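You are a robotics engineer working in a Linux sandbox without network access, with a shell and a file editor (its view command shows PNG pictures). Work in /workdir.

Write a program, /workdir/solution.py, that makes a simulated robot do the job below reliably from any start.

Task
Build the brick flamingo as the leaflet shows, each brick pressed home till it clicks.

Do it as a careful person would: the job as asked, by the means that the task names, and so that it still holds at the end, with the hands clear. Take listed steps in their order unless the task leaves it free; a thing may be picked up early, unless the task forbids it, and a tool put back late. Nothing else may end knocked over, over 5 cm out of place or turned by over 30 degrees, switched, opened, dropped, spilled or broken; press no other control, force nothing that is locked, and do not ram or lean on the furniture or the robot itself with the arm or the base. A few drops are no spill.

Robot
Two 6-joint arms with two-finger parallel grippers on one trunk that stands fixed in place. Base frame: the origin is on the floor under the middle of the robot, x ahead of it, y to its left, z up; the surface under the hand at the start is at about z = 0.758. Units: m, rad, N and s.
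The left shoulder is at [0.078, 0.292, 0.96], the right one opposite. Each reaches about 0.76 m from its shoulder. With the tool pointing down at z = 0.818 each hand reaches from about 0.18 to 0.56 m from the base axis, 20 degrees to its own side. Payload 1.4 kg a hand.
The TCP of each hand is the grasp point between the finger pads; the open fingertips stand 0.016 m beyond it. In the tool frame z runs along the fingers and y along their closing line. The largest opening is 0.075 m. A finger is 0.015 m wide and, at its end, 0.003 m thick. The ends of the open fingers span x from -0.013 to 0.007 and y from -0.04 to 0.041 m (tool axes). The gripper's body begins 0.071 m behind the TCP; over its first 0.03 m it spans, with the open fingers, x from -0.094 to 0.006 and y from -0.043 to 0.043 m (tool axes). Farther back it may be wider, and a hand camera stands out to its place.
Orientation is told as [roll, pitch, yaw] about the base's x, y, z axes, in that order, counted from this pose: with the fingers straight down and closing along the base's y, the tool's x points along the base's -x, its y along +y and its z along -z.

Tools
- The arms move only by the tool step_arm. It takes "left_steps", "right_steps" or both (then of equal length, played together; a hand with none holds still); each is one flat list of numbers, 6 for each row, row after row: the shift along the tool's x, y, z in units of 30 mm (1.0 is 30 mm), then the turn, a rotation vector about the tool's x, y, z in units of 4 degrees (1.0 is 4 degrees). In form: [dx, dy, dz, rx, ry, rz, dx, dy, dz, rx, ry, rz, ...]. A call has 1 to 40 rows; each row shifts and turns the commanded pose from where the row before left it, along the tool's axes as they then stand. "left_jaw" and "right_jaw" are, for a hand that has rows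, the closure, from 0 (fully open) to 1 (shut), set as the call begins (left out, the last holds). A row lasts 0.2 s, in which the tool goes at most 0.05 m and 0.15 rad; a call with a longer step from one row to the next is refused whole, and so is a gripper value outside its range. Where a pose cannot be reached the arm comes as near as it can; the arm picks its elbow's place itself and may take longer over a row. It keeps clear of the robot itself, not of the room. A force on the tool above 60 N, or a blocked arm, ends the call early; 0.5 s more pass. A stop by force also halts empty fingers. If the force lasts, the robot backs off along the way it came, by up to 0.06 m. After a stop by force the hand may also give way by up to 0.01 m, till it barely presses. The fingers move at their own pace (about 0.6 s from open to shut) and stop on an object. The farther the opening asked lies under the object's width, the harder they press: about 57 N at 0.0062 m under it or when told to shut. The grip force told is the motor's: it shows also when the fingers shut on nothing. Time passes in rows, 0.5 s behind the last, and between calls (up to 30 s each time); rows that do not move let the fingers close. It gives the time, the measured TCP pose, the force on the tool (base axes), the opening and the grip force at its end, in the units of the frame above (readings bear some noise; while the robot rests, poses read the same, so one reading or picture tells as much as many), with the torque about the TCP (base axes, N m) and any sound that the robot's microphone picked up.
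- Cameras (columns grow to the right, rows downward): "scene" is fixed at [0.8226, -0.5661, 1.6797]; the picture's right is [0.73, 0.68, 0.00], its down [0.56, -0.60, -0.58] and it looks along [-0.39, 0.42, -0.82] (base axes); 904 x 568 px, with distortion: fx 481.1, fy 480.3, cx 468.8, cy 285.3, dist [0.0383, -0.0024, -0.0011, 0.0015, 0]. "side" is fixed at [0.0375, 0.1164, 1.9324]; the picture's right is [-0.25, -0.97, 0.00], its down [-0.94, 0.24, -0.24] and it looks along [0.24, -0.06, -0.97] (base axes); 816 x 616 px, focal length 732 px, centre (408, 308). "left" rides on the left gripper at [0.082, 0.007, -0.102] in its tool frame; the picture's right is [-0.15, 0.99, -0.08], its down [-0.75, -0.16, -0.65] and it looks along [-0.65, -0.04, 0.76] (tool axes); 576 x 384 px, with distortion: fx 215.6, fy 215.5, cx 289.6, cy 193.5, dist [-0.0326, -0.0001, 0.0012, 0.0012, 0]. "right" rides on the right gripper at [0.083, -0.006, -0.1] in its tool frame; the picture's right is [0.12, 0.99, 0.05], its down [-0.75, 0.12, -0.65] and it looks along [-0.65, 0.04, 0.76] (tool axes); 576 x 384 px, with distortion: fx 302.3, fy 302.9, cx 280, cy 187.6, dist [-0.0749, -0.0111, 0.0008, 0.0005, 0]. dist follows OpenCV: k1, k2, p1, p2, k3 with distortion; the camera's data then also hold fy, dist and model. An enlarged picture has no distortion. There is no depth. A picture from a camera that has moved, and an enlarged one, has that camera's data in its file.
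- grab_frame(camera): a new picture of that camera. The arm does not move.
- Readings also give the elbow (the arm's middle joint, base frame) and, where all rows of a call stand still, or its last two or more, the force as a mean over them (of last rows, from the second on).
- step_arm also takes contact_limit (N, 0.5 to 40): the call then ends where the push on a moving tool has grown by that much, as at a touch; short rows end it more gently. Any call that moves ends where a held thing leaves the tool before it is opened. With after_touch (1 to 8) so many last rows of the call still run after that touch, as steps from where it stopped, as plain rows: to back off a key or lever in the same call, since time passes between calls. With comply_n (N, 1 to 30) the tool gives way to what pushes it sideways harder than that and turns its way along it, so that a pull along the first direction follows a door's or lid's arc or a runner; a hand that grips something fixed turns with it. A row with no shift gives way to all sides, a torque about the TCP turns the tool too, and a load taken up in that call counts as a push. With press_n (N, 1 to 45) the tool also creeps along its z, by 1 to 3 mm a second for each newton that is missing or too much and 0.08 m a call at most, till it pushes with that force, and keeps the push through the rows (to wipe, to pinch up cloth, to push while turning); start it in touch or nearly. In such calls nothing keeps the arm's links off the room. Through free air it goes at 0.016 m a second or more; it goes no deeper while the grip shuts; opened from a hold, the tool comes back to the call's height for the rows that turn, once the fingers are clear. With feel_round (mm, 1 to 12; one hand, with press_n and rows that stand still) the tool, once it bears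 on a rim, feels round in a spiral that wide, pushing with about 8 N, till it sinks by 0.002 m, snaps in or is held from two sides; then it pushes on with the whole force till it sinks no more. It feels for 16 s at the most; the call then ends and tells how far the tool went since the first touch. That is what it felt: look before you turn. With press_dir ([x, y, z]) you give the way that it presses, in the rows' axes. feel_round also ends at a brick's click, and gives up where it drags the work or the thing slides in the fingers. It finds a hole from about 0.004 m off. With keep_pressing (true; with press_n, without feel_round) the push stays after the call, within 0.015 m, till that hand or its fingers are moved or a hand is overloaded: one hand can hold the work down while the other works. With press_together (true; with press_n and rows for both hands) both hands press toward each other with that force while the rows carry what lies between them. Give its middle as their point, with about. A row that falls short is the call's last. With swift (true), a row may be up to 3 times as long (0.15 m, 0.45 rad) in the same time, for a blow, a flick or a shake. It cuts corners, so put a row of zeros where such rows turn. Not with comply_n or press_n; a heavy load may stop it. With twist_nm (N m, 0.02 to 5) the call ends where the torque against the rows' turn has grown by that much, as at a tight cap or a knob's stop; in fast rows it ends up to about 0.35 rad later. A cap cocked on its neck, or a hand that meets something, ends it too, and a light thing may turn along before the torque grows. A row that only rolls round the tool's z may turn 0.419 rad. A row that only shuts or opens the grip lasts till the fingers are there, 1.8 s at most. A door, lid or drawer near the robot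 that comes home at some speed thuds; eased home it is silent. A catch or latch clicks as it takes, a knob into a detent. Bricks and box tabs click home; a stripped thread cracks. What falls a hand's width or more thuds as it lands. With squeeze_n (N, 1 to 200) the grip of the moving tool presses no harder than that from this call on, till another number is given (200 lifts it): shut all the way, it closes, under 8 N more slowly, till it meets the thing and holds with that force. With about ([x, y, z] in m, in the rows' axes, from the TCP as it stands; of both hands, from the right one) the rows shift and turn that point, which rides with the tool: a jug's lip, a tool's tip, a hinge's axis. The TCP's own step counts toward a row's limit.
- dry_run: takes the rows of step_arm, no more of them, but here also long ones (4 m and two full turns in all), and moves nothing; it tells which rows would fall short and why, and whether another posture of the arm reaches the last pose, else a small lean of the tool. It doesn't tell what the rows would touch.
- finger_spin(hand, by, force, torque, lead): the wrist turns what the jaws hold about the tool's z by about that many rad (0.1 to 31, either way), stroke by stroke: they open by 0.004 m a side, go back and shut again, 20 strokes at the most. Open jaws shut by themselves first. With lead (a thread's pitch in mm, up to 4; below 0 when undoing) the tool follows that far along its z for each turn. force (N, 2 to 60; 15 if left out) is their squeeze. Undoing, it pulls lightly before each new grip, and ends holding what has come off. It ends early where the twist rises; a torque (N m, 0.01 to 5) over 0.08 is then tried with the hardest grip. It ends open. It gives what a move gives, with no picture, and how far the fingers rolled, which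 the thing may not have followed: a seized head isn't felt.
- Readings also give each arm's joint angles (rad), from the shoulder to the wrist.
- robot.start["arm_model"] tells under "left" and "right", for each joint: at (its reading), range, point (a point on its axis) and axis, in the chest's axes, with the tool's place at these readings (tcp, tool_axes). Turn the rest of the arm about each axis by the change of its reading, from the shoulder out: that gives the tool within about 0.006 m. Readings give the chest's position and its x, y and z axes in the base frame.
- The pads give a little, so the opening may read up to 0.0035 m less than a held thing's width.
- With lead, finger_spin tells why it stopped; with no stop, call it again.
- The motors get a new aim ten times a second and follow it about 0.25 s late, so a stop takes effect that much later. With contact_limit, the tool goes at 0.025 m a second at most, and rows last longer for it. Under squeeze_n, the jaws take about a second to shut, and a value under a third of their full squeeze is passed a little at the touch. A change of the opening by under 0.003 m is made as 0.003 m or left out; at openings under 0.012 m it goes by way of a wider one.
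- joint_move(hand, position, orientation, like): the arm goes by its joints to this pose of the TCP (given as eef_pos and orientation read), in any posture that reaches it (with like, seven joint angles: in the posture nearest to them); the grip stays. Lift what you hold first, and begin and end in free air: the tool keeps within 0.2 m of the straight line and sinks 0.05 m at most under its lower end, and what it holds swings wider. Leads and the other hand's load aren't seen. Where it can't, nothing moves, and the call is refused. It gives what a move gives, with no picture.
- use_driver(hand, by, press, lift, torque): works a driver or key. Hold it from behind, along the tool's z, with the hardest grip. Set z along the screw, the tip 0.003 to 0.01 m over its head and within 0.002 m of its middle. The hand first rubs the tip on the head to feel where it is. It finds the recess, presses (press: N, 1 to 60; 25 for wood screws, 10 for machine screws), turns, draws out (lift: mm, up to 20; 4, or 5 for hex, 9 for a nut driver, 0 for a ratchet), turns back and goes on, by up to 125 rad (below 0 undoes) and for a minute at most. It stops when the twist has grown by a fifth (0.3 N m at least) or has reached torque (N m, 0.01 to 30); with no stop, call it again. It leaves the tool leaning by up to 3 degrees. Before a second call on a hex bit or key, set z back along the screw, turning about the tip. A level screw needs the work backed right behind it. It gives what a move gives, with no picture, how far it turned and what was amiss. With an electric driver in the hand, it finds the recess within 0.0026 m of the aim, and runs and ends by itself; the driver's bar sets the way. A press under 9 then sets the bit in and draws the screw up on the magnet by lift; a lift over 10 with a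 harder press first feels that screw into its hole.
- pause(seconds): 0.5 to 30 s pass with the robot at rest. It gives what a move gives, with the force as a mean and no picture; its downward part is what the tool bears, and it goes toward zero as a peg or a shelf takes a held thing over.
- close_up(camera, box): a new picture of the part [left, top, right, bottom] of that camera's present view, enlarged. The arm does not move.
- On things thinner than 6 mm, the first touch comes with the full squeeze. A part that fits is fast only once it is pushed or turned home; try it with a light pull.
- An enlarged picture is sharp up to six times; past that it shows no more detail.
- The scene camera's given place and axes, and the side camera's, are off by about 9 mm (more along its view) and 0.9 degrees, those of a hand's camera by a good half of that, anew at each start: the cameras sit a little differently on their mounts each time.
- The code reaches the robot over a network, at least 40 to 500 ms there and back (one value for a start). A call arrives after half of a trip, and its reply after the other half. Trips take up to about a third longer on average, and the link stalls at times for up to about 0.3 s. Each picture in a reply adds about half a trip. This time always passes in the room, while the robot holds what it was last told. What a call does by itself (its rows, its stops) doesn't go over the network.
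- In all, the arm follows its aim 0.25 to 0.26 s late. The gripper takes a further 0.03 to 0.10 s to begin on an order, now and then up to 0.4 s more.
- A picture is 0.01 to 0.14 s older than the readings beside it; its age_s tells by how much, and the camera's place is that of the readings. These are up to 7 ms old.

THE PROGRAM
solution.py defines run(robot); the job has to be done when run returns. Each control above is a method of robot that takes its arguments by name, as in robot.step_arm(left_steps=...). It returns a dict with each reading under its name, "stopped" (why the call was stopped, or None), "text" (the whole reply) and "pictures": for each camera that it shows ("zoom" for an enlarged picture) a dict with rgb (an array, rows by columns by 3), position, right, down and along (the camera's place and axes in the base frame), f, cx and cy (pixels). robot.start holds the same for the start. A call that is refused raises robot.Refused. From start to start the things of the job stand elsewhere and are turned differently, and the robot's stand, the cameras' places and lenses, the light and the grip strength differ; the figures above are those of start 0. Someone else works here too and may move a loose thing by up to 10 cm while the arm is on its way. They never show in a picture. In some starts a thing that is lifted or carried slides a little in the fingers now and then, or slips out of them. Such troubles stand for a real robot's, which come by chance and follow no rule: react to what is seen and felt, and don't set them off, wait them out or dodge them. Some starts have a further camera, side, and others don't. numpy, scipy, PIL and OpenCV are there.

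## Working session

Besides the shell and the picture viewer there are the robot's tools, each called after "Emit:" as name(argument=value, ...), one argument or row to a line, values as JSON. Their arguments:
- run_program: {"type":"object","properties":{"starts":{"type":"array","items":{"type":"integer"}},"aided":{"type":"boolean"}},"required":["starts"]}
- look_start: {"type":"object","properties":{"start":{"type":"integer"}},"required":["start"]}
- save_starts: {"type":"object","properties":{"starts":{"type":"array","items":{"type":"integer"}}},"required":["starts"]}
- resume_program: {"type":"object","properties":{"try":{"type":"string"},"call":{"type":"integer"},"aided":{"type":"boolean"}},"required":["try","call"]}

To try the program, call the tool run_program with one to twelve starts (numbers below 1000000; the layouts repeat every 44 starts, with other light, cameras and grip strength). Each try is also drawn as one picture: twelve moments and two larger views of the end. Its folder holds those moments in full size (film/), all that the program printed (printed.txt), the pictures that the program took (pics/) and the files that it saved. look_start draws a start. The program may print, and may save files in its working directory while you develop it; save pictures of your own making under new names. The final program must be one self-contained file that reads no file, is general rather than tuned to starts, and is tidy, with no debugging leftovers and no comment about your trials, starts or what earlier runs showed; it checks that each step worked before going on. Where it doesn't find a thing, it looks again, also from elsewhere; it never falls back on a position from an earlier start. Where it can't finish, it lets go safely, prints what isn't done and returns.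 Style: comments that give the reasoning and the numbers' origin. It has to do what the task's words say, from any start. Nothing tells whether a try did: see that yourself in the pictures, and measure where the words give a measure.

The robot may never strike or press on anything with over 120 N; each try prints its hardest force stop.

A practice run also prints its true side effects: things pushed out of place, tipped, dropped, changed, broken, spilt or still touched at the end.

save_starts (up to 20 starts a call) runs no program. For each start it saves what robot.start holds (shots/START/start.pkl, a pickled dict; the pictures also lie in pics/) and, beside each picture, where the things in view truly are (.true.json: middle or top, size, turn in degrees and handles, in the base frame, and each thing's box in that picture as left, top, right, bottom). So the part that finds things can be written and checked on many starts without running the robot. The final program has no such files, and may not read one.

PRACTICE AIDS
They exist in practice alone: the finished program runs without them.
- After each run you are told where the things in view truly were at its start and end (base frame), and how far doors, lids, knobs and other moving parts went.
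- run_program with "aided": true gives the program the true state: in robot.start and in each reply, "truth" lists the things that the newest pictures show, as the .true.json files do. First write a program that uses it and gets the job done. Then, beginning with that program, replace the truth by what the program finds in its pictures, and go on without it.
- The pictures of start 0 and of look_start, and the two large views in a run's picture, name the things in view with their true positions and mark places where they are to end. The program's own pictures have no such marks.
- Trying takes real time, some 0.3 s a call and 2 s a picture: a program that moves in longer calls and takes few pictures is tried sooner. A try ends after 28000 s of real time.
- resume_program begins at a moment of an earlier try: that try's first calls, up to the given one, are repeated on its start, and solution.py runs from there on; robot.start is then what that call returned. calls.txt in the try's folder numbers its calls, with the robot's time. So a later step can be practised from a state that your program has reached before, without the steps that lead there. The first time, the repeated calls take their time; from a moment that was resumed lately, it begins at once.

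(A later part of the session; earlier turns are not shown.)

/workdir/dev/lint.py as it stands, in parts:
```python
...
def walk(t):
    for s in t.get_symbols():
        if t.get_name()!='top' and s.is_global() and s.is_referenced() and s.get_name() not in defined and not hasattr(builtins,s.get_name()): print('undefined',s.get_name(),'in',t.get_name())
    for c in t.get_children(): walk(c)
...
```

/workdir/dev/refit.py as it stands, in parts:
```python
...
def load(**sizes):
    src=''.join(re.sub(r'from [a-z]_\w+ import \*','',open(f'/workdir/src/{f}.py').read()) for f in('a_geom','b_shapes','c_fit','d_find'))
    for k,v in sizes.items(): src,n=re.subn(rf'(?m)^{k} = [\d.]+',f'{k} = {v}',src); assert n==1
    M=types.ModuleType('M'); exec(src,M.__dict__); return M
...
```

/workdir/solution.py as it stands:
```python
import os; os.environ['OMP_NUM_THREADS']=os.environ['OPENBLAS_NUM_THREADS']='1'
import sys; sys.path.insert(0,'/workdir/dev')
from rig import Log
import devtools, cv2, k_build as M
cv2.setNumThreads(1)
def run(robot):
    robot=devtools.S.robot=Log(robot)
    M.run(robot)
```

```bash
cd /workdir; sed -n 1760,2170p /tmp/b.py
```

```text
def overlap(shape, T, other, U):
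    """Whether two bricks would stand in each other."""
    return any((np.abs(apply(inv(A) @ B, 0.6 * b.sole + b.middle) - a.middle) < np.r_[a.half, 14 * MM]).all(1).any()
               for a, A, b, B in ((shape, T, other, U), (other, U, shape, T)))


def resting(T):
    """A tilt under a few degrees is the picture's error rather than the brick's."""
    return upright(T) if tilt_of(T) < 5 * DEG else T


class Lookout:
    def __init__(self, robot):
        self.arms = [Arm(robot, hand) for hand in ("left", "right")]
        self.cameras = [FixedCamera(robot, name) for name in ("scene", "side") if name in robot.start["pictures"]]
        self.mishaps = Interrupted, robot.Refused
        self.bench, self.surveyed = Bench(), False
        self.active = None                   # one arm works while the other stands aside
        self.last_seen = None                # where the next brick went missing

    def park(self, arm):
        self.go_near(arm, arm.kin.forward(HOME + [0.7 * arm.side, 0, 0, 0, 0, 0] + arm.offsets))
        arm.anchor()
        self.active = None

    def travel(self, arm, goal, gap=None):
        if self.active not in (None, arm):
            self.park(self.active)
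        self.active = arm
        if arm.adrift:
            arm.anchor()
        arm.follow(best_path(self.bench, arm, goal, gap or arm.gap), gap=gap)

    def go_near(self, arm, goal, gap=None):
        """To look, or to stand aside, it does no harm to fall a little short."""
        try:
            self.travel(arm, goal, gap)
        except Interrupted as why:
            if norm((arm.pose - goal)[:3, 3]) > 0.1:
                arm.glide(arm.above(arm.pose, 2 * LIFT))
                self.travel(arm, goal, gap)

    def nearer_arm(self, place):
        return min(self.arms, key=lambda arm: norm(place - arm.kin.base) - 0.05 * (arm is self.active) + 0.5 * arm.glare)

    def survey(self):
        """Calibrate the arms, and find the plate, the bricks and what is in the way."""
        bench = self.bench
        for arm in self.arms:
            self.park(arm)
            for swing in (0.3, 0, 0.7):
                if arm.find_fingers():
                    break
                arm.follow([HOME + [swing * arm.side, 0, 0, 0, 0, 0]], gap=WIDEST)    # another background
        self.find_build()
        bench.table = bench.plate[2, 3]
        self.calibrate_arms()
        views = []
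        for arm in self.arms[::-1]:
            for swing, pitch in ((-0.8, 0), (-0.8, 0.45), (0, 0.45), (0, 0), (0.8, 0), (0.8, 0.45)):
                self.go_near(arm, arm.kin.forward(np.array([swing * arm.side, 0, 0.1, -0.15 - pitch, 0, 0]) + arm.offsets))
                picture = arm.look(ball(arm.pose[:3, 3], 1))
                views.append((picture, clear_part(arm, picture)))
        bench.chart(views)
        self.search([shape for shape, _ in FLAMINGO[1:]])
        bench.take_stock()
        self.surveyed = True

    def calibrate_arms(self):
        bench, views = self.bench, []
        for arm in self.arms:
            poses = viewpoints(bench, arm, bench.plate[:3, 3], 0.36)
            for batch in np.array_split(unlike(arm, poses[:60], 12), 2):
                if sum(view[0] is arm for view in views) < 5:
                    for pose in sorted(batch, key=lambda pose: arm.kin.inverse(pose)[5]):
                        self.go_near(arm, pose)
                        fit = self.sight_build(arm, 1.5)
                        if fit:
                            views.append((arm, arm.read, fit.pose))
        if any(sum(view[0] is arm for view in views) < 3 for arm in self.arms):
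            raise Interrupted("the base plate was not seen well enough to calibrate the arms")
        bench.plate = calibrate(views)
        bench.table = bench.plate[2, 3]

    def sight_build(self, arm, margin):
        """The fit of the model in a picture from where the hand is, or None.
        Only a plate that is seen whole is sure not to be off by a stud."""
        bench, guess = self.bench, self.bench.plate
        screens = [(arm.held.shape, inv(arm.mount) @ arm.held.pose)] if arm.held else []
        for _ in range(2):
            picture = arm.look(apply(guess, BASE.corners), margin)
            fit = recognise_build(picture, bench.table, bench.built, bench.plate, screens)
            if fit and picture.inside(picture.project(apply(fit.pose, BASE.corners)), -5).all():
                return fit
            guess, margin = (picture.camera @ fit.pose, 1.5) if fit else (guess, 2.3)
        return None

    def check_build(self, arm, tries=3):
        """Look where the model stands now; tells whether it was seen."""
        bench = self.bench
        for pose in unlike(arm, viewpoints(bench, arm, bench.plate[:3, 3], 0.3)[:25], tries):
            self.go_near(arm, pose)
            fit = self.sight_build(arm, 1.25)
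            if fit:
                bench.plate = upright(arm.camera @ fit.pose)
                return True
        return False

    def find_build(self):
        """Look for the plate all over the middle of the table."""
        bench = self.bench
        last = shift(0.46, 0, bench.table) if bench.plate is None else bench.plate
        for step in sorted(lattice([-0.12, 0, 0.12], [-0.36, -0.18, 0, 0.18, 0.36], [0]), key=norm):
            bench.plate = shift(*step) @ last
            holder = [arm for arm in self.arms if arm.held]
            if self.check_build(holder[0] if holder else self.nearer_arm(bench.plate[:3, 3]), 1):
                return
        raise GiveUp("the base plate was not found")

    def take_in(self, picture, place, radius, expected=None):
        """Note the bricks that a hand's picture shows round a place. An expected brick
        that isn't there is forgotten. Gives the places of new ones that may be cut off."""
        bench, seen, cut_off = self.bench, [], []
        area, furniture = place[:2] + [[-radius], [radius]], bench.relief(without=bench.loose, parts=[])
        for s in recognise(picture, place[2], area):
            if s.pose[2, 3] < read_map(furniture, s.pose[:3, 3]) - 15 * MM:      # one of the leaflet's drawings
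                continue
            # At the picture's border, the end of a long brick would pass for a short one.
            if picture.inside(picture.project(around(s.shape, s.fit.pose, 11 * MM))).all() \
                    and np.abs(s.pose[:2, 3] - place[:2]).max() < radius - s.shape.reach - 5 * MM:
                seen.append((s.evidence, Brick(s.shape, resting(s.pose))))
            elif not self.occupied(s) and np.abs(s.pose[:2, 3] - place[:2]).max() < 0.6 * radius:
                cut_off.append(s.pose[:3, 3])
        # A known brick competes anew where another kind shows in its place: half hidden, it may have been mistaken.
        new = [brick for _, brick in seen]
        for known in [brick for brick in bench.loose if brick is expected or any(
                other.shape is not brick.shape and overlap(other.shape, other.pose, brick.shape, brick.pose) for other in new)]:
            bench.loose.remove(known)
            alike = [brick.pose for brick in new if brick.shape is known.shape and norm((brick.pose - known.pose)[:3, 3]) < 25 * MM]
            guess = alike[0] if alike else picture.camera @ locate_brick(picture, known.shape, known.pose, 14 * MM).pose
            again = Sighting(picture, known.shape, nearest_turn(known.shape, guess, known.pose))
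            if again.shape in (known.shape, None) and again.score > 0.42:
                # From behind, a slope looks like a narrow brick; a tie goes to the earlier view.
                known.pose = resting(again.pose) if known is expected else known.pose
                seen.append((1.3 * again.evidence, known))
        for _, brick in sorted(seen, key=lambda option: -option[0]):
            wanted = any(shape is brick.shape for shape, _ in FLAMINGO[len(bench.built):])
            if wanted and not self.occupied(brick):
                bench.loose.append(brick)
        return cut_off

    def occupied(self, brick):
        return any(overlap(brick.shape, brick.pose, *other) for other in self.bench.things(parts=self.bench.built[1:]))

    def study(self, arm, place, expected=None):
        picture, known = arm.look(ball(place, 0.09), 1.0), list(self.bench.loose)
        cut_off = self.take_in(picture, place, 0.13, expected)
        for brick in self.bench.loose:
            if brick is expected or brick not in known:
                self.bench.chart_round(brick, picture, clear_part(arm, picture))
        return cut_off

    def inspect(self, place, expected=None, choice=0):
        """Take a close look at a place; another choice gives another viewpoint."""
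        arm = self.nearer_arm(place)
        poses = unlike(arm, viewpoints(self.bench, arm, place, 0.3)[:20], choice + 1)
        if len(poses):
            self.go_near(arm, poses[-1], WIDEST)
            for aside in self.study(arm, place, expected):
                self.study(arm, aside)

    def glimpses(self):
        """(shape, place) of what the fixed cameras show, roughly."""
        if self.active:
            self.park(self.active)
        for camera in self.cameras:
            found = []
            for middle in lattice([0.3, 0.5, 0.7], np.linspace(-0.57, 0.57, 5), [self.bench.table]):
                corners = middle + lattice([-0.125, 0.125], [-0.17, 0.17], [0.01])
                picture = camera.look(corners)
                found += [(s.shape, on_level(picture, picture.project(s.fit.pose[:3, 3]), self.bench.table))
                          for s in recognise(picture, self.bench.table, corners[[0, -1], :2])]
            yield from sorted(found, key=lambda glimpse: glimpse[1][1])

    def search(self, shapes, near=None):
        """Look till these bricks are known: first where one was last, then where
        the fixed cameras show some, then all over the table."""
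        bench = self.bench

        def missing():
            known = [brick.shape for brick in bench.loose]
            return {shape for shape in shapes if known.count(shape) < shapes.count(shape)}

        def places():
            if near is not None:
                for step in sorted(lattice(*[[-0.09, 0, 0.09]] * 2, [0]), key=norm):
                    yield np.r_[near[:2], bench.table] + step, None, 0
                    if not step.any() and norm((near - bench.plate[:3, 3])[:2]) < 0.1:      # it may lie on the model
                        for shape, slot in bench.built[:1:-1]:
                            yield apply(bench.plate @ slot, shape.studs.top * EZ), None, 0
            for choice in (0, 1):
                for shape, place in self.glimpses():
                    if shape.colour in {shape.colour for shape in missing()} and not any(
                            brick.shape is shape and norm(brick.pose[:3, 3] - place) < 0.04 for brick in bench.loose):
                        yield place, None, choice
                for brick in list(bench.loose):          # one may have been taken for another
                    if brick in bench.loose and any(brick.shape.colour == shape.colour or brick.shape.build == shape.build
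                                                    for shape in missing()):
                        yield brick.pose[:3, 3], brick, 1 + choice
                for y in np.arange(-0.7, 0.71, 0.14) + 0.07 * choice:
                    for x in np.arange(0.22, 0.8, 0.11) + 0.05 * choice:
                        yield np.array([x, y, bench.table]), None, 0

        where = places()
        while missing():
            look = next(where, None)
            if look is None:
                break
            with contextlib.suppress(*self.mishaps):     # the other places may still be seen
                self.inspect(*look)


# ----------------------------------------------------------------------------
# Setting a held brick on its studs and pressing it home
# ----------------------------------------------------------------------------

CATCH = 0.8 * MM          # the studs' bevels draw in a brick that is no farther off ...
CAUGHT = 3.6 * MM         # ... and it then sinks below this height over its place
TOUCH = 3.0               # N; enough to rest on something
SWING, SHOULDER = np.eye(6)[:2]
# A swing of each joint (rad) that is sure to make it slide both ways; it raises the hand.
WIND_UP = np.array([18, -20, -65, 45, 36, 36]) * 1e-3
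# Pushes (N), each with its place (mm) along the brick: a tight one is rocked
# home. Push fits take up to 38 N, and the robot stops by itself at 60.
PUSHES = (12, 0), (26, 0), (40, 0), (40, -5), (40, 5), (47, 0)


def off_by(shape, T):
    """How far the worst corner of a brick is beside its place."""
    return np.linalg.norm((apply(T, shape.sole) - shape.sole)[:, :2], axis=1).max()


def push_point(step, aside):
    """Where to push on this step's brick, on the plate. Beyond the legs it would pry the tower off."""
    point = seat_of(step) + aside * MM * EX
    if point[2] > BRICK_HEIGHT:
        point[0] = np.clip(point[0], -2 * PITCH + 3 * MM, 3 * PITCH - 3 * MM)
    return point


class Joining:
    """The loose plate slides more easily than a brick on its studs, so a miss
    can't be rubbed out. It is measured and mended in the air."""

    def __init__(self, bench, arm, slot):
        self.bench, self.arm, self.slot, self.shape = bench, arm, slot, arm.held.shape
        self.clicks = arm.clicks
        self.off = shift(z=LIFT)             # the brick's frame in that of its place
        self.bias = np.zeros(3)              # what the pictures are found to add to that
        self.level = bench.plate[2, 3]
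        # A neighbour in the same layer is passed at a distance.
        last, beside = bench.built[-1][0], (slot - bench.built[-1][1])[:3, 3]
        touching = abs(beside[0]) < self.shape.half[0] + last.half[0] + 2 * MM and abs(beside[2]) < MM
        self.away = 10 * MM * np.sign(beside[0]) * touching * EX

    @property
    def home(self):
        return self.sunk and self.arm.clicks > self.clicks

    @property
    def sunk(self):
        return self.caught and self.off[2, 3] < STUD_HEIGHT / 2

    @property
    def caught(self):
        return self.off[2, 3] < CAUGHT and off_by(self.shape, self.off) < 3 * CATCH

    def tool_for(self, share, height):
        """The tool pose that holds the brick over its place, with a share of the distance to a neighbour."""
        T = self.bench.plate @ shift(*share * self.away) @ self.slot @ inv(self.arm.held.pose)
        if self.arm.ease(shift(z=HOVER) @ T) < 0:
            raise Interrupted("the brick's place is out of reach with this grip")
        return self.arm.above(T, height)

    def measure(self):
        """Take the brick and its place from one picture, so that the errors of
        the arm and of the camera's mount drop out."""
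        bench, arm, shape = self.bench, self.arm, self.shape
        place, brick = bench.plate @ self.slot, arm.pose @ arm.held.pose
        # The plate at the tower's foot fixes the tower's distance best.
        picture = arm.look(np.vstack([around(shape, brick, 4 * MM), ball(place[:3, 3], 35 * MM),
                                      ball(np.r_[place[:2, 3], self.level], 48 * MM)]), 1.0)
        parts = [(part, inv(self.slot) @ T) for part, T in bench.built]
        beside = [(part, inv(picture.camera) @ place @ T) for part, T in parts if T[2, 3] > -MM]
        held = locate(picture, [(shape, np.eye(4))], brick, 2 * MM, beside)
        # A brick that has caught may have lifted the model along, or set it down again.
        guesses = place, brick @ inv(self.off), shift(z=self.level - bench.plate[2, 3]) @ place
        model = best_fit((find(picture, parts, guess, radius, [(shape, held.pose)]) for radius in (6 * MM, 13 * MM)
                          for guess in guesses for find in (locate_level, locate)), 0.7)
        if (inv(model.pose) @ held.pose)[2, 3] < BRICK_HEIGHT:
            # Its lower rim is now hidden, or merges with the brick under it, and would
            # mislead; so its distance and turn are kept as they were seen in free air.
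            sight = np.r_[unit(inv(held.pose)[:3, 3]), 0, 0, 0] / (0.02 * MM)
            steady = locate(picture, [(shape, np.eye(4))], brick, 2 * MM, beside,
                            belief(2 * MM, 0.05 * DEG) + np.outer(sight, sight))
            held = steady if steady.score > held.score - 0.15 else held
        if min(held.score, model.score) < 0.4:
            raise Interrupted("the brick or the model is not where it was")
        arm.held.pose, self.off = arm.mount @ held.pose, shift(*-self.bias) @ inv(model.pose) @ held.pose
        bench.plate = upright(picture.camera @ model.pose) @ inv(self.slot)
        if self.off[2, 3] > 0.65 * STUD_HEIGHT:
            self.clicks = arm.clicks         # any click so far came from another joint

    def way_up(self):
        """Commands that lift the brick off; the shoulder goes first, so that it doesn't rub."""
        arm = self.arm
        low, top = arm.kin.inverse(np.array([self.tool_for(0, HOVER), self.tool_for(1, LIFT)]))
        return arm.leading(arm.joints - 0.008 * SHOULDER + np.outer([0, 0.15, 1], top - low))

    def line_up(self, command, aim):
        """Hover where the shoulder alone can lower the brick to the aim, as friction
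        then keeps the other joints still, and lower it. Gives the command for that
        hover, and how far the brick landed from where it was expected.

        A small correction would be swallowed by friction or end in a jerk. So each
        one repeats the whole approach, on which the joints lag as they did before.
        """
        arm = self.arm
        low, side, top = arm.kin.inverse(np.array([self.tool_for(0, HOVER), self.tool_for(1, HOVER + 8 * MM),
                                                   self.tool_for(1, LIFT)]))
        approach = np.array([top + WIND_UP, top, side, low]) - low
        # Far out, the shoulder would rise on a straight way down and then lag on the wrong side.
        approach[:, 1] = np.minimum(approach[:, 1], [-0.06, -0.035, -0.012, 0])
        for attempt in range(14):
            arm.send(np.vstack([self.way_up() if attempt else arm.sent, command + approach]), 7 * MM)
            self.measure()
            if self.caught:
                return command, 0
            place = arm.pose @ arm.held.pose @ inv(self.off) @ shift(*aim)
            turns = np.linspace(-0.01, 0.06, 141)
            # The swing joint creeps on a little the way it came.
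            postures = arm.joints - 0.0007 * SWING + np.outer(turns, SHOULDER)
            lowered = inv(place) @ arm.kin.forward(postures) @ arm.held.pose
            touch = np.abs(lowered[:, 2, 3] - STUD_HEIGHT).argmin()
            miss = off_by(self.shape, lowered[touch])
            if miss < CATCH * (0.9 + 0.08 * attempt) and tilt_of(lowered[touch]) < (1 + 0.1 * attempt) * DEG:
                arm.send([command + (turns[touch] + TOUCH * arm.bearing(arm.pose, place[:3, 3])) * SHOULDER], 3 * MM)
                self.measure()
                return command, ((self.off - lowered[touch])[:3, 3] - aim) * [1, 1, 0]
            if attempt > 2 and miss > 8 * MM:
                break
            change = arm.kin.inverse(place @ shift(z=STUD_HEIGHT) @ inv(arm.held.pose)) - arm.joints
            rise = (HOVER - STUD_HEIGHT) * (2 if self.off[2, 3] < STUD_HEIGHT + 0.5 * MM else 1)    # more if it rests
            change += 0.0007 * SWING - SHOULDER * rise / norm((place[:3, 3] - arm.kin.base)[:2])
            command = command + change * (1 if miss > 2.5 * MM else 0.7)
        raise Interrupted(f"the {self.shape.name} could not be lined up with its studs")

    def unloaded(self):
        """The command that leaves no load on the hand once the brick is home and the model on the table."""
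        arm = self.arm
        drop = (arm.pose @ arm.held.pose)[2, 3] - self.bias[2] - self.slot[2, 3] - self.level
        lead = (arm.sent - arm.read).clip(-FRICTION, FRICTION)
        return arm.kin.inverse(shift(z=-drop) @ arm.pose) - arm.offsets + lead

    def press(self, trial=30):
        """Push ever harder till the brick clicks; past the trial force only once it is on its studs."""
        arm, bench, rest = self.arm, self.bench, self.unloaded()
        for force, aside in PUSHES:
            if self.home or not self.caught and (force > trial or off_by(self.shape, self.off) > 2 * CATCH):
                break
            arm.push(rest, force, apply(bench.plate, push_point(len(bench.built), aside)))
            self.measure()
        return rest

    def run(self):
        """Gives the command that leaves the hand at the seated brick without a load."""
        arm = self.arm
        self.measure()
        self.level = self.bench.plate[2, 3]
        command = arm.kin.inverse(self.tool_for(0.3, HOVER + 5 * MM)) - arm.offsets - np.sign(WIND_UP) * FRICTION
        # The pictures may err by some tenths of a millimetre; each miss tells where not to aim.
        aims = lattice(*[np.linspace(-2, 2, 21) * MM] * 2, [0])
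        chance, drift = bell(aims, CATCH), 0
        for landing in range(8):
            command, slid = self.line_up(command, aims[chance.argmax()] - drift)
            drift = (drift + slid) / 2
            # A brick that sits true and still stays up, time and again, is a tight one.
            rest = self.press(42 if landing > 1 and off_by(self.shape, self.off) < CATCH * (0.8 + 0.1 * landing) else 30)
            if self.sunk:
                return rest
            # On top of the studs the brick's true height is known; pictures err along the line of sight.
            excess, sight = self.off[2, 3] - STUD_HEIGHT, unit((inv(arm.held.pose) @ arm.mount)[:3, 3])
            error = sight * excess * sight[2] / (sight[2] ** 2 + 0.2) * (abs(excess) < 1.6 * MM)
            chance *= 1 - 0.8 * bell(aims - (self.off[:3, 3] - error) * [1, 1, 0], CATCH)
            arm.send(self.way_up(), 7 * MM)
            self.measure()
            if self.caught:                  # so fast that the model came along
                return self.press()
            self.bias += error
        raise Interrupted(f"the {self.shape.name} did not go onto its studs")


# ----------------------------------------------------------------------------
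# Picking up, putting down and pressing on
# ----------------------------------------------------------------------------

PATIENCE = 20             # so many rounds of work may pass before the next brick is on
# The steps whose bricks carry no other.
TOPS = [step for step, (shape, _) in enumerate(FLAMINGO) if shape in (GREEN_PLATE, WHITE_SLOPE, RED_SLOPE, PINK_PLATE)]
```

```bash
cd /workdir; sed -n 2170,2590p /tmp/b.py
```

```text
class Builder(Lookout):
    def __init__(self, robot):
        super().__init__(robot)
        self.route = self.taken_at = None       # of the brick in hand

    def reach_for(self, arm, brick, grip, span):
        """Bring the open hand to a loose brick. Someone may have moved that
        meanwhile, so it is looked at from above and again from close by."""
        bench, shape, planned = self.bench, brick.shape, brick.pose

        def hindrance(T):
            return cluttered(bench, apply(T @ grip, arm.hull(*sweep(span))))

        foreseen = hindrance(planned)
        bench.tried.append(planned @ grip)
        self.go_near(arm, arm.above(planned @ grip, approach_height(planned @ grip)), span + 2 * FINGER_ROOM)
        place, radius = planned[:3, 3], shape.reach + 25 * MM
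        picture = arm.look(ball(place, radius), 1.0)
        self.take_in(picture, place, radius + 40 * MM, brick)
        if brick not in bench.loose:
            self.last_seen = place
            raise Interrupted(f"the {shape.name} is no longer there")
        goal, first, brick.approached = brick.pose @ grip, not brick.approached, True
        bench.chart_round(brick, picture, clear_part(arm, picture))
        if off_by(shape, inv(planned) @ brick.pose) > 12 * MM or arm.ease(goal) < -0.02 \
                or first and hindrance(brick.pose) > foreseen + 2:
            if first:
                bench.tried.pop()
            raise Interrupted(f"the {shape.name} lies otherwise than was thought")
        arm.glide(arm.above(goal, LIFT), shift(z=3 * MM) @ goal)
        # Seen between the fingertips, the brick is placed free of the arm's errors.
        picture = arm.look(around(shape, brick.pose, 7 * MM), 1.0)
        fit = locate_brick(picture, shape, brick.pose, 6 * MM)
        seen = arm.camera @ fit.pose
        if fit.score < 0.4:
            raise Interrupted(f"the {shape.name} is not between the fingers")
        brick.pose = frame(brick.pose[:3, :3], seen[:3, 3])
        arm.settle(brick.pose @ grip, 1.2 * MM)

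    def pick(self, route):
        bench, arm, brick, grip, shape = self.bench, route.arm, route.brick, route.grip, route.brick.shape
        width, span = Grips(shape, [route.square, grip]).width
        self.reach_for(arm, brick, grip, span)
        # The fingers shut gently at first: a tray whose rim they squeezed along with the brick
        # would swing round. Where they meet one, they try again, up to 2.7 mm under the brick's top.
        most = max(shape.height - 2.7 * MM - tip_height(route.square), 0)
        for higher in np.linspace(0, most, int(most / (2 * MM)) + 1):
            if higher:
                arm.grip(span + 2 * FINGER_ROOM)
                arm.settle(shift(z=higher) @ brick.pose @ grip, 0.8 * MM)
            elif (arm.pose - brick.pose @ grip)[2, 3] > shape.height / 4 + 1.5 * MM:
                break                            # they have come down on something
            arm.send([arm.read] * 5, 10 * MM, gap=0, squeeze_n=2)
            if arm.gap < span + 4 * MM:
                arm.grip(0)
                break
        if not width - 4 * MM < arm.gap < width + 3.5 * MM:
            bench.tried += [arm.pose] * 2        # a touch leaves less doubt than a picture
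            raise Interrupted(f"the fingers did not shut on the sides of the {shape.name}")
        bench.loose.remove(brick)
        self.route, self.taken_at = route, arm.pose
        arm.held, brick.pose = brick, inv(shift(z=higher) @ route.square)
        arm.glide(arm.above(arm.pose, 45 * MM))

    @staticmethod
    def check_hold(arm):
        """Measure how the brick sits in the fingers, where it may have slid or
        turned; tells whether it was seen."""
        brick = arm.held
        if arm.gap < 8 * MM:
            raise Interrupted(f"the {brick.shape.name} slipped out")
        picture = arm.look(around(brick.shape, arm.pose @ brick.pose, 13 * MM), 1.0)
        slips = [shift(*PAD + 7 * MM * depth * EZ) @ turn([0, 10 * DEG * pitch, 0]) @ shift(*-PAD)
                 @ brick.pose @ spin(EZ, 12 * DEG * twist)
                 for pitch, depth, twist in sorted(lattice(range(-4, 5), [0, 1], range(-4, 5)), key=norm)
                 if not twist or abs(pitch) + depth < 2]
        fit = best_fit((locate_brick(picture, brick.shape, arm.pose @ slip, 10 * MM) for slip in slips), 0.62)
        if fit.score > 0.42:
            brick.pose = arm.mount @ fit.pose
        return fit.score > 0.42

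    def put_down(self, arm, spot):
        brick = arm.held
        self.bench.tried.append(spot @ inv(brick.pose))
        self.go_near(arm, arm.above(spot @ inv(brick.pose), 45 * MM))
        if not self.check_hold(arm) or arm.ease(spot @ inv(brick.pose)) < -0.02:
            raise Interrupted(f"the {brick.shape.name} has turned in the fingers")
        # The arm is soft enough to stop harmlessly on a tray's floor, 5 mm higher.
        self.land(arm, spot @ inv(brick.pose))
        if (arm.pose @ brick.pose - spot)[2, 3] > 10 * MM:
            paint(self.bench.clutter, apply(spot, brick.shape.sole), 1)
            raise Interrupted("something lies where the brick was to be put down")
        self.bench.tried.pop()
        self.leave(arm)

    def put_back(self, arm):
        self.bench.tried.append(self.taken_at)
        self.go_near(arm, arm.above(self.taken_at, 45 * MM))
        self.land(arm, self.taken_at)
        self.leave(arm)

    @staticmethod
    def land(arm, goal):
        """Go down to goal and rest lightly on what is there."""
        commands = arm.leading(arm.kin.inverse(straight_way(arm.pose, goal)))
        arm.send(commands + [commands[-1] + TOUCH * arm.bearing(goal, apply(goal, PAD))], 10 * MM)

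    @staticmethod
    def draw(arm, move):
        """Move along the table, resting lightly on what is under the fingertips."""
        way = straight_way(arm.pose, shift(*move) @ arm.pose)
        arm.send([command + TOUCH * arm.bearing(T, apply(T, PAD))
                  for command, T in zip(arm.leading(arm.kin.inverse(way)), way)], 8 * MM)
        arm.send([arm.read], 10 * MM)

    def rake(self, brick, arm, hook, move):
        self.reach_for(arm, brick, shift(z=HOVER) @ hook, RAKE_GAP - 2 * FINGER_ROOM)
        self.land(arm, brick.pose @ hook)
        self.draw(arm, move)
        self.bench.tried.append(arm.pose)
        brick.pose = shift(*move) @ brick.pose
        self.last_seen = brick.pose[:3, 3]
        self.leave_brick(arm, brick.shape, inv(hook), 0)
        self.inspect(self.last_seen, brick)

    def let_go(self, arm, room, rise):
        """Open the jaws by room and lift the hand off; rise() tells how far the work has
        come along. What clings to a finger is set down and let go once more, and
        rocking the hand frees a fingertip that is jammed between studs."""
        low, gap, tip = arm.pose, arm.gap + room, shift(z=16 * MM)
        for strokes in (0, 0, 10, 10, 20):
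            arm.grip(gap)
            rocking = [shift(z=0.7 * MM * (k % 10)) @ low @ tip @ spin(EY, (-1) ** k * 12 * DEG) @ inv(tip)
                       for k in range(strokes)]
            arm.glide(*rocking, arm.above(low, LIFT), step=8 * MM)
            if rise() < LIFT / 3:
                return
            arm.glide(low, step=8 * MM)
            arm.grip(gap - room - 6 * MM)
            self.land(arm, low)
        raise GiveUp("a brick sticks to the fingers")

    def leave_brick(self, arm, shape, held, room):
        """Let go of a loose brick that lies at held in the tool's frame."""
        place = arm.pose @ held

        def rise():
            picture = arm.look(around(shape, arm.pose @ held, 20 * MM), 1.0)
            guesses = [place] + [arm.pose @ shift(y=side * room / 2) @ held for side in (-1, 1)]
            fit = best_fit((locate_brick(picture, shape, guess, 12 * MM) for guess in guesses), 0.65)
            return (arm.camera @ fit.pose - place)[2, 3] if fit.score > 0.5 else 0

        self.let_go(arm, room, rise)

    def leave(self, arm):
        brick = arm.held
        arm.send([arm.read], 10 * MM)            # opened under a load, the hand would lunge
        self.bench.loose.append(Brick(brick.shape, resting(arm.pose @ brick.pose)))
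        arm.held = None
        self.leave_brick(arm, brick.shape, brick.pose, 2 * FINGER_ROOM)

    def attach(self, arm, slot):
        bench, shape, step = self.bench, arm.held.shape, len(self.bench.built)
        bench.tried.append(bench.plate @ slot @ inv(arm.held.pose))
        joining = Joining(bench, arm, slot)
        self.travel(arm, joining.tool_for(1, LIFT))
        if not self.check_hold(arm):
            raise Interrupted(f"the {shape.name} is not seen in the fingers")
        try:
            rest = joining.run()
        except self.mishaps as why:
            if not joining.caught and arm.clicks == joining.clicks:
                raise
            rest = joining.unloaded()            # carried off, the brick would take the model along
        arm.send([rest], 10 * MM)
        arm.held, self.last_seen = None, arm.pose[:3, 3]
        if joining.home:
            bench.built = FLAMINGO[:step + 1]
        # Among the plate's studs there is little room to open.
        self.let_go(arm, 5 * MM if shape is GREEN_PLATE else 2 * FINGER_ROOM, lambda: self.model_rise(arm))
        if not joining.home:
            self.press_home(arm, step, joining.clicks)
        bench.built, bench.tried, self.last_seen = FLAMINGO[:step + 1], [], None

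    def model_rise(self, arm):
        bench = self.bench
        fit = recognise_build(arm.look(apply(bench.plate, BASE.corners)), bench.table, bench.built, bench.plate)
        return (arm.camera @ fit.pose - bench.plate)[2, 3] if fit else 0

    def seating(self, arm, step):
        """How high this step's brick sits over its place, now that the hand has left it."""
        bench, (shape, slot) = self.bench, FLAMINGO[step]
        picture = arm.look(ball((bench.plate @ slot)[:3, 3], 48 * MM), 1.0)
        rough = best_fit((locate_level(picture, FLAMINGO[:step + 1] + bench.built[step + 1:], bench.plate, radius)
                          for radius in (6 * MM, 13 * MM)), 0.7).pose
        fits = {height: Fit(picture, FLAMINGO[:step] + [(shape, slot @ shift(z=height))] + bench.built[step + 1:], rough)
                for height in np.arange(0, 4.5, 0.7) * MM}
        scores = {height: fit.outline.score(fit.pose, fit.outline.part == step) for height, fit in fits.items()}
        height = max(fits, key=lambda height: scores[height] + fits[height].score)
        if min(scores[height], fits[height].score) < 0.4:
            raise Interrupted(f"the {shape.name} has not stayed on its studs")
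        bench.plate = upright(picture.camera @ fits[height].pose @ slot) @ inv(slot)
        return height

    def push_studs(self, arms, step, force, aside=0):
        """Press on a brick of the model with the fingertips."""
        bench, (shape, slot) = self.bench, FLAMINGO[step]
        along = np.clip(apply(inv(slot), push_point(step, aside))[0], *shape.studs.centres[[0, -1], 0])
        touches, relief = stud_touches(shape, along), bench.relief(parts=bench.built[:step] + bench.built[step + 1:])
        costs = np.array([fitting_cost(arm, touches, step, bench, relief)[0] - (arm is self.active) for arm in arms])
        if not np.isfinite(costs.min()):
            raise Interrupted(f"the top of the {shape.name} is out of reach")
        which, index = cheapest(costs)
        arm, touch, place = arms[which], touches.frames[index], bench.plate @ slot
        self.travel(arm, arm.above(place @ touch, 20 * MM), STUD_GAP)
        # A brick that sits askew is found by itself; one that the tower hides, by the tower.
        picture = arm.look(ball(place[:3, 3], 48 * MM), 1.0)
        groups = [(shape, np.eye(4))], [(part, inv(slot) @ T) for part, T in bench.built]
        fit = best_fit((locate_level(picture, parts, place, radius) for radius in (5 * MM, 12 * MM) for parts in groups), 0.65)
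        if fit.score > 0.5:
            place = upright(picture.camera @ fit.pose)
        goal = place @ touch
        arm.glide(goal)
        arm.settle(goal, 1.5 * MM)
        landed = arm.sent + arm.kin.inverse(shift(z=-3 * MM) @ arm.pose) - arm.joints
        arm.push(landed, force, apply(place, along * EX))
        arm.glide(arm.above(arm.pose, 20 * MM), step=8 * MM)

    def press_home(self, arm, step, clicks):
        """For a brick that had to be let go before it was seen and heard to go home."""
        for force, aside in PUSHES[1:]:
            if self.seating(arm, step) < STUD_HEIGHT / 2 and arm.clicks > clicks:
                return
            self.push_studs([arm], step, force, aside)
        if self.seating(arm, step) > MM:
            raise Interrupted(f"the {FLAMINGO[step][0].name} would not go home")

    def deliver(self, arm):
        """Take the held brick to the model, or to a spot from which it can go on."""
        bench, brick, route = self.bench, arm.held, self.route
        if not self.check_hold(arm):
            return self.put_back(arm)
        fitting, stopping = route.fitting(arm, Grips(brick.shape, [inv(brick.pose)]))[:, 0], np.zeros(0)
        if fitting.min() > REGRIP + 2:
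            stopping = route.stopping(arm, Grips(brick.shape, like_turns(brick.shape) @ inv(brick.pose)))
        if stopping.min(initial=np.inf) + 1 < fitting.min():
            spot, way = cheapest(stopping)
            return self.put_down(arm, route.spots[spot] @ like_turns(brick.shape)[way])
        if not np.isfinite(fitting.min()):
            return self.put_back(arm)
        planned = bench.plate
        if not self.check_build(arm):
            self.find_build()
        if off_by(BASE, inv(planned) @ bench.plate) > 15 * MM:
            raise Interrupted("the model has moved")
        return self.attach(arm, FLAMINGO[len(bench.built)][1] @ brick.shape.turns[fitting.argmin()])

    def slide_plate(self, move):
        """Draw the plate along the table; tells whether a hand can do that."""
        bench, grips, relief = self.bench, plate_grips(), self.bench.relief(parts=self.bench.built[1:])
        costs = np.array([sum(taking_cost(arm, grips, shift(*share * move) @ bench.plate, relief, bench) for share in (0, 1))
                          for arm in self.arms])
        if not np.isfinite(costs.min()):
            return False
        which, index = cheapest(costs)
        arm, grip, gap = self.arms[which], grips.frames[index], grips.width[index] + 3 * MM
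        bench.tried.append(bench.plate @ grip)
        self.travel(arm, arm.above(bench.plate @ grip, LIFT), gap)
        arm.glide(shift(z=9 * MM) @ bench.plate @ grip)
        fit = locate(arm.look(apply(bench.plate, BASE.corners)), bench.built, bench.plate, 7 * MM)
        if fit.score > 0.5:
            goal = upright(arm.camera @ fit.pose) @ grip
            arm.settle(shift(z=8 * MM) @ goal, 1.2 * MM)
            self.land(arm, goal)
            # Shut any farther, fingertips that have landed on top of the studs would wedge between two.
            arm.grip(grips.width[index] - 4 * MM)
            self.draw(arm, move)
            bench.plate = shift(*move) @ bench.plate
        self.let_go(arm, gap - arm.gap, lambda: self.model_rise(arm))
        if not self.check_build(arm):
            self.find_build()
        self.choose_facing()
        return True

    def choose_facing(self):
        """The bare plate looks the same turned round, so the flamingo may face either way."""
        bench, options = self.bench, []
        for bench.plate in bench.plate @ BASE.turns[:2 if len(bench.built) == 1 else 1]:
            reliefs = ((step, bench.relief(bench.loose, parts=FLAMINGO[:step])) for step in range(1, len(FLAMINGO)))
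            costs = [min(fitting_cost(arm, GRIPS[FLAMINGO[step][0]], step, bench, relief).min() for arm in self.arms)
                     for step, relief in reliefs]
            options.append((np.minimum(costs, 50).sum(), bench.plate))
        bench.plate = min(options, key=lambda option: option[0])[1]

    def make_room(self, urgency=1):
        """Bring the plate within easy reach, and move bricks that are in its way
        or that the model would wall in. Tells whether anything was done."""
        move, clearings = best_slide(self.bench, self.arms, urgency)
        for route in clearings if move.any() else walled_in(self.bench, self.arms):
            if np.isfinite(route.plan()):
                self.pick(route)
                self.deliver(route.arm)
                return True
        return move.any() and self.slide_plate(move)

    def fetch(self):
        """Pick up a brick for the next step of the leaflet and deliver it."""
        bench = self.bench
        shape, *later = (shape for shape, _ in FLAMINGO[len(bench.built):])
        # A brick that went missing may lie in the way, so it is sought even if a like one is at hand.
        self.search([shape] + later * (self.last_seen is not None), self.last_seen)
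        self.last_seen, options = None, []
        for brick in sorted((brick for brick in bench.loose if brick.shape is shape),
                            key=lambda brick: norm((brick.pose - bench.plate)[:3, 3])):
            route = Route(bench, self.arms, brick)
            options.append((route.plan(), route))
            if options[-1][0] < REGRIP + 1:
                break
        if not options:
            raise GiveUp(f"no {shape.name} was found")
        cost, route = min(options, key=lambda option: option[0])
        raking = best_rake(bench, self.arms, route.brick)
        if raking:
            self.rake(route.brick, *raking)
        elif np.isfinite(cost):
            self.pick(route)
            self.deliver(route.arm)
        elif not any(self.make_room(urgency) for urgency in (2, 5, 20, 100)):
            raise GiveUp(f"the {shape.name} cannot be brought to its place")

    def recover(self):
        """After something went wrong, get the hand clear."""
        arm = self.active
        if arm is None:
            return
        if arm.held and arm.gap < 8 * MM:
            arm.held, self.last_seen = None, arm.pose[:3, 3]
        if not arm.held:
            arm.send([arm.read] * 2, 10 * MM, gap=arm.gap + 5 * MM)
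        arm.glide(arm.above(arm.pose, LIFT))

    @contextlib.contextmanager
    def attempt(self):
        try:
            yield
        except self.mishaps as why:
            with contextlib.suppress(*self.mishaps):
                self.recover()

    def add_brick(self):
        """Work till one more brick is on the model."""
        bench, step = self.bench, len(self.bench.built)
        for count in range(PATIENCE):
            with self.attempt():
                if not self.surveyed:
                    self.survey()
                    self.choose_facing()
                elif self.active and self.active.held:
                    self.route.renew()
                    self.deliver(self.active)
                elif count > PATIENCE / 2 or not self.make_room():
                    self.fetch()
            if len(bench.built) > step:
                return
        raise GiveUp("too many attempts failed")

    @property
    def fast_joints(self):
        return sum(arm.clicks - arm.pops for arm in self.arms)

    def firm_up(self):
        """Pressing one brick on can spring another's joint. The tops are then pressed
        once more, and all bricks under them with them. Tells whether all are fast."""
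        # Two joints that spring at once make one sound, so after a pop the count alone won't do.
        due, sure = len(FLAMINGO) - 1, not any(arm.pops for arm in self.arms)
        # Two bricks share the top plate's load, so the later rounds press over each of them in turn.
        for force, aside in (26, 0), (38, -8), (38, 8), (42, 0):
            if sure and self.fast_joints >= due:
                break
            due, sure = max(due, self.fast_joints), True
            with self.attempt():
                self.check_build(self.nearer_arm(self.bench.plate[:3, 3]))
            for step in TOPS[::-1]:
                with self.attempt():
                    self.push_studs(self.arms, step, force, aside)
            self.withdraw()
        return self.fast_joints >= due

    def withdraw(self):
        """Leave nothing in the fingers and nothing touched."""
        arm = self.active
        with contextlib.suppress(*self.mishaps):
            if arm and arm.held:
                self.put_back(arm)
        for _ in range(3):
            with self.attempt():
                if self.active:
                    self.park(self.active)

    def build(self):
        try:
            while len(self.bench.built) < len(FLAMINGO):
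                self.add_brick()
        except GiveUp as why:
            left = ", ".join(shape.name for shape, _ in FLAMINGO[len(self.bench.built):])
            print(f"Not finished, as {why}. Still to go on: {left}.")
            return
        finally:
            self.withdraw()
        if not self.firm_up():
            print("All bricks are on, but a joint may be loose: not every one was heard to click home.")


def run(robot):
    Builder(robot).build()
```

```bash
cd /workdir; cat > dev/build.py <<'X'
"""src/*.py -> solution.py (or the given file), without the lines marked DEV"""
import ast,glob,re,sys
out=open('/workdir/src/header.txt').read()
for f in sorted(glob.glob('/workdir/src/[a-z]_*.py')):
    lines=[l for l in open(f).read().split('\n') if not l.rstrip().endswith('# DEV') and not re.match(r'from [a-z]_\w+ import \*',l)]
    out+='\n'.join(lines).strip('\n')+'\n\n\n'
lines=(out.rstrip('\n')+'\n').split('\n')
for h in ast.walk(ast.parse(out)):
    if isinstance(h,ast.ExceptHandler) and h.name and not any(isinstance(n,ast.Name) and n.id==h.name for n in ast.walk(h)):
        lines[h.lineno-1]=lines[h.lineno-1].replace(f' as {h.name}:',':')
out='\n'.join(lines)
open(sys.argv[1] if len(sys.argv)>1 else '/workdir/solution.py','w').write(out)
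print(len(lines),'lines; longest',max(map(len,lines)))
X
python3 dev/build.py; python3 dev/lint.py solution.py; grep -n -i "as why\|trace\|DEV\b\|open(\|truth\|start [0-9]" solution.py; cp solution.py bak/solution_046.py
```

```text
2587 lines; longest 132
unused []
unused in edges {'eye'}
unused in fitting {'arm'}
2575:        except GiveUp as why:
```

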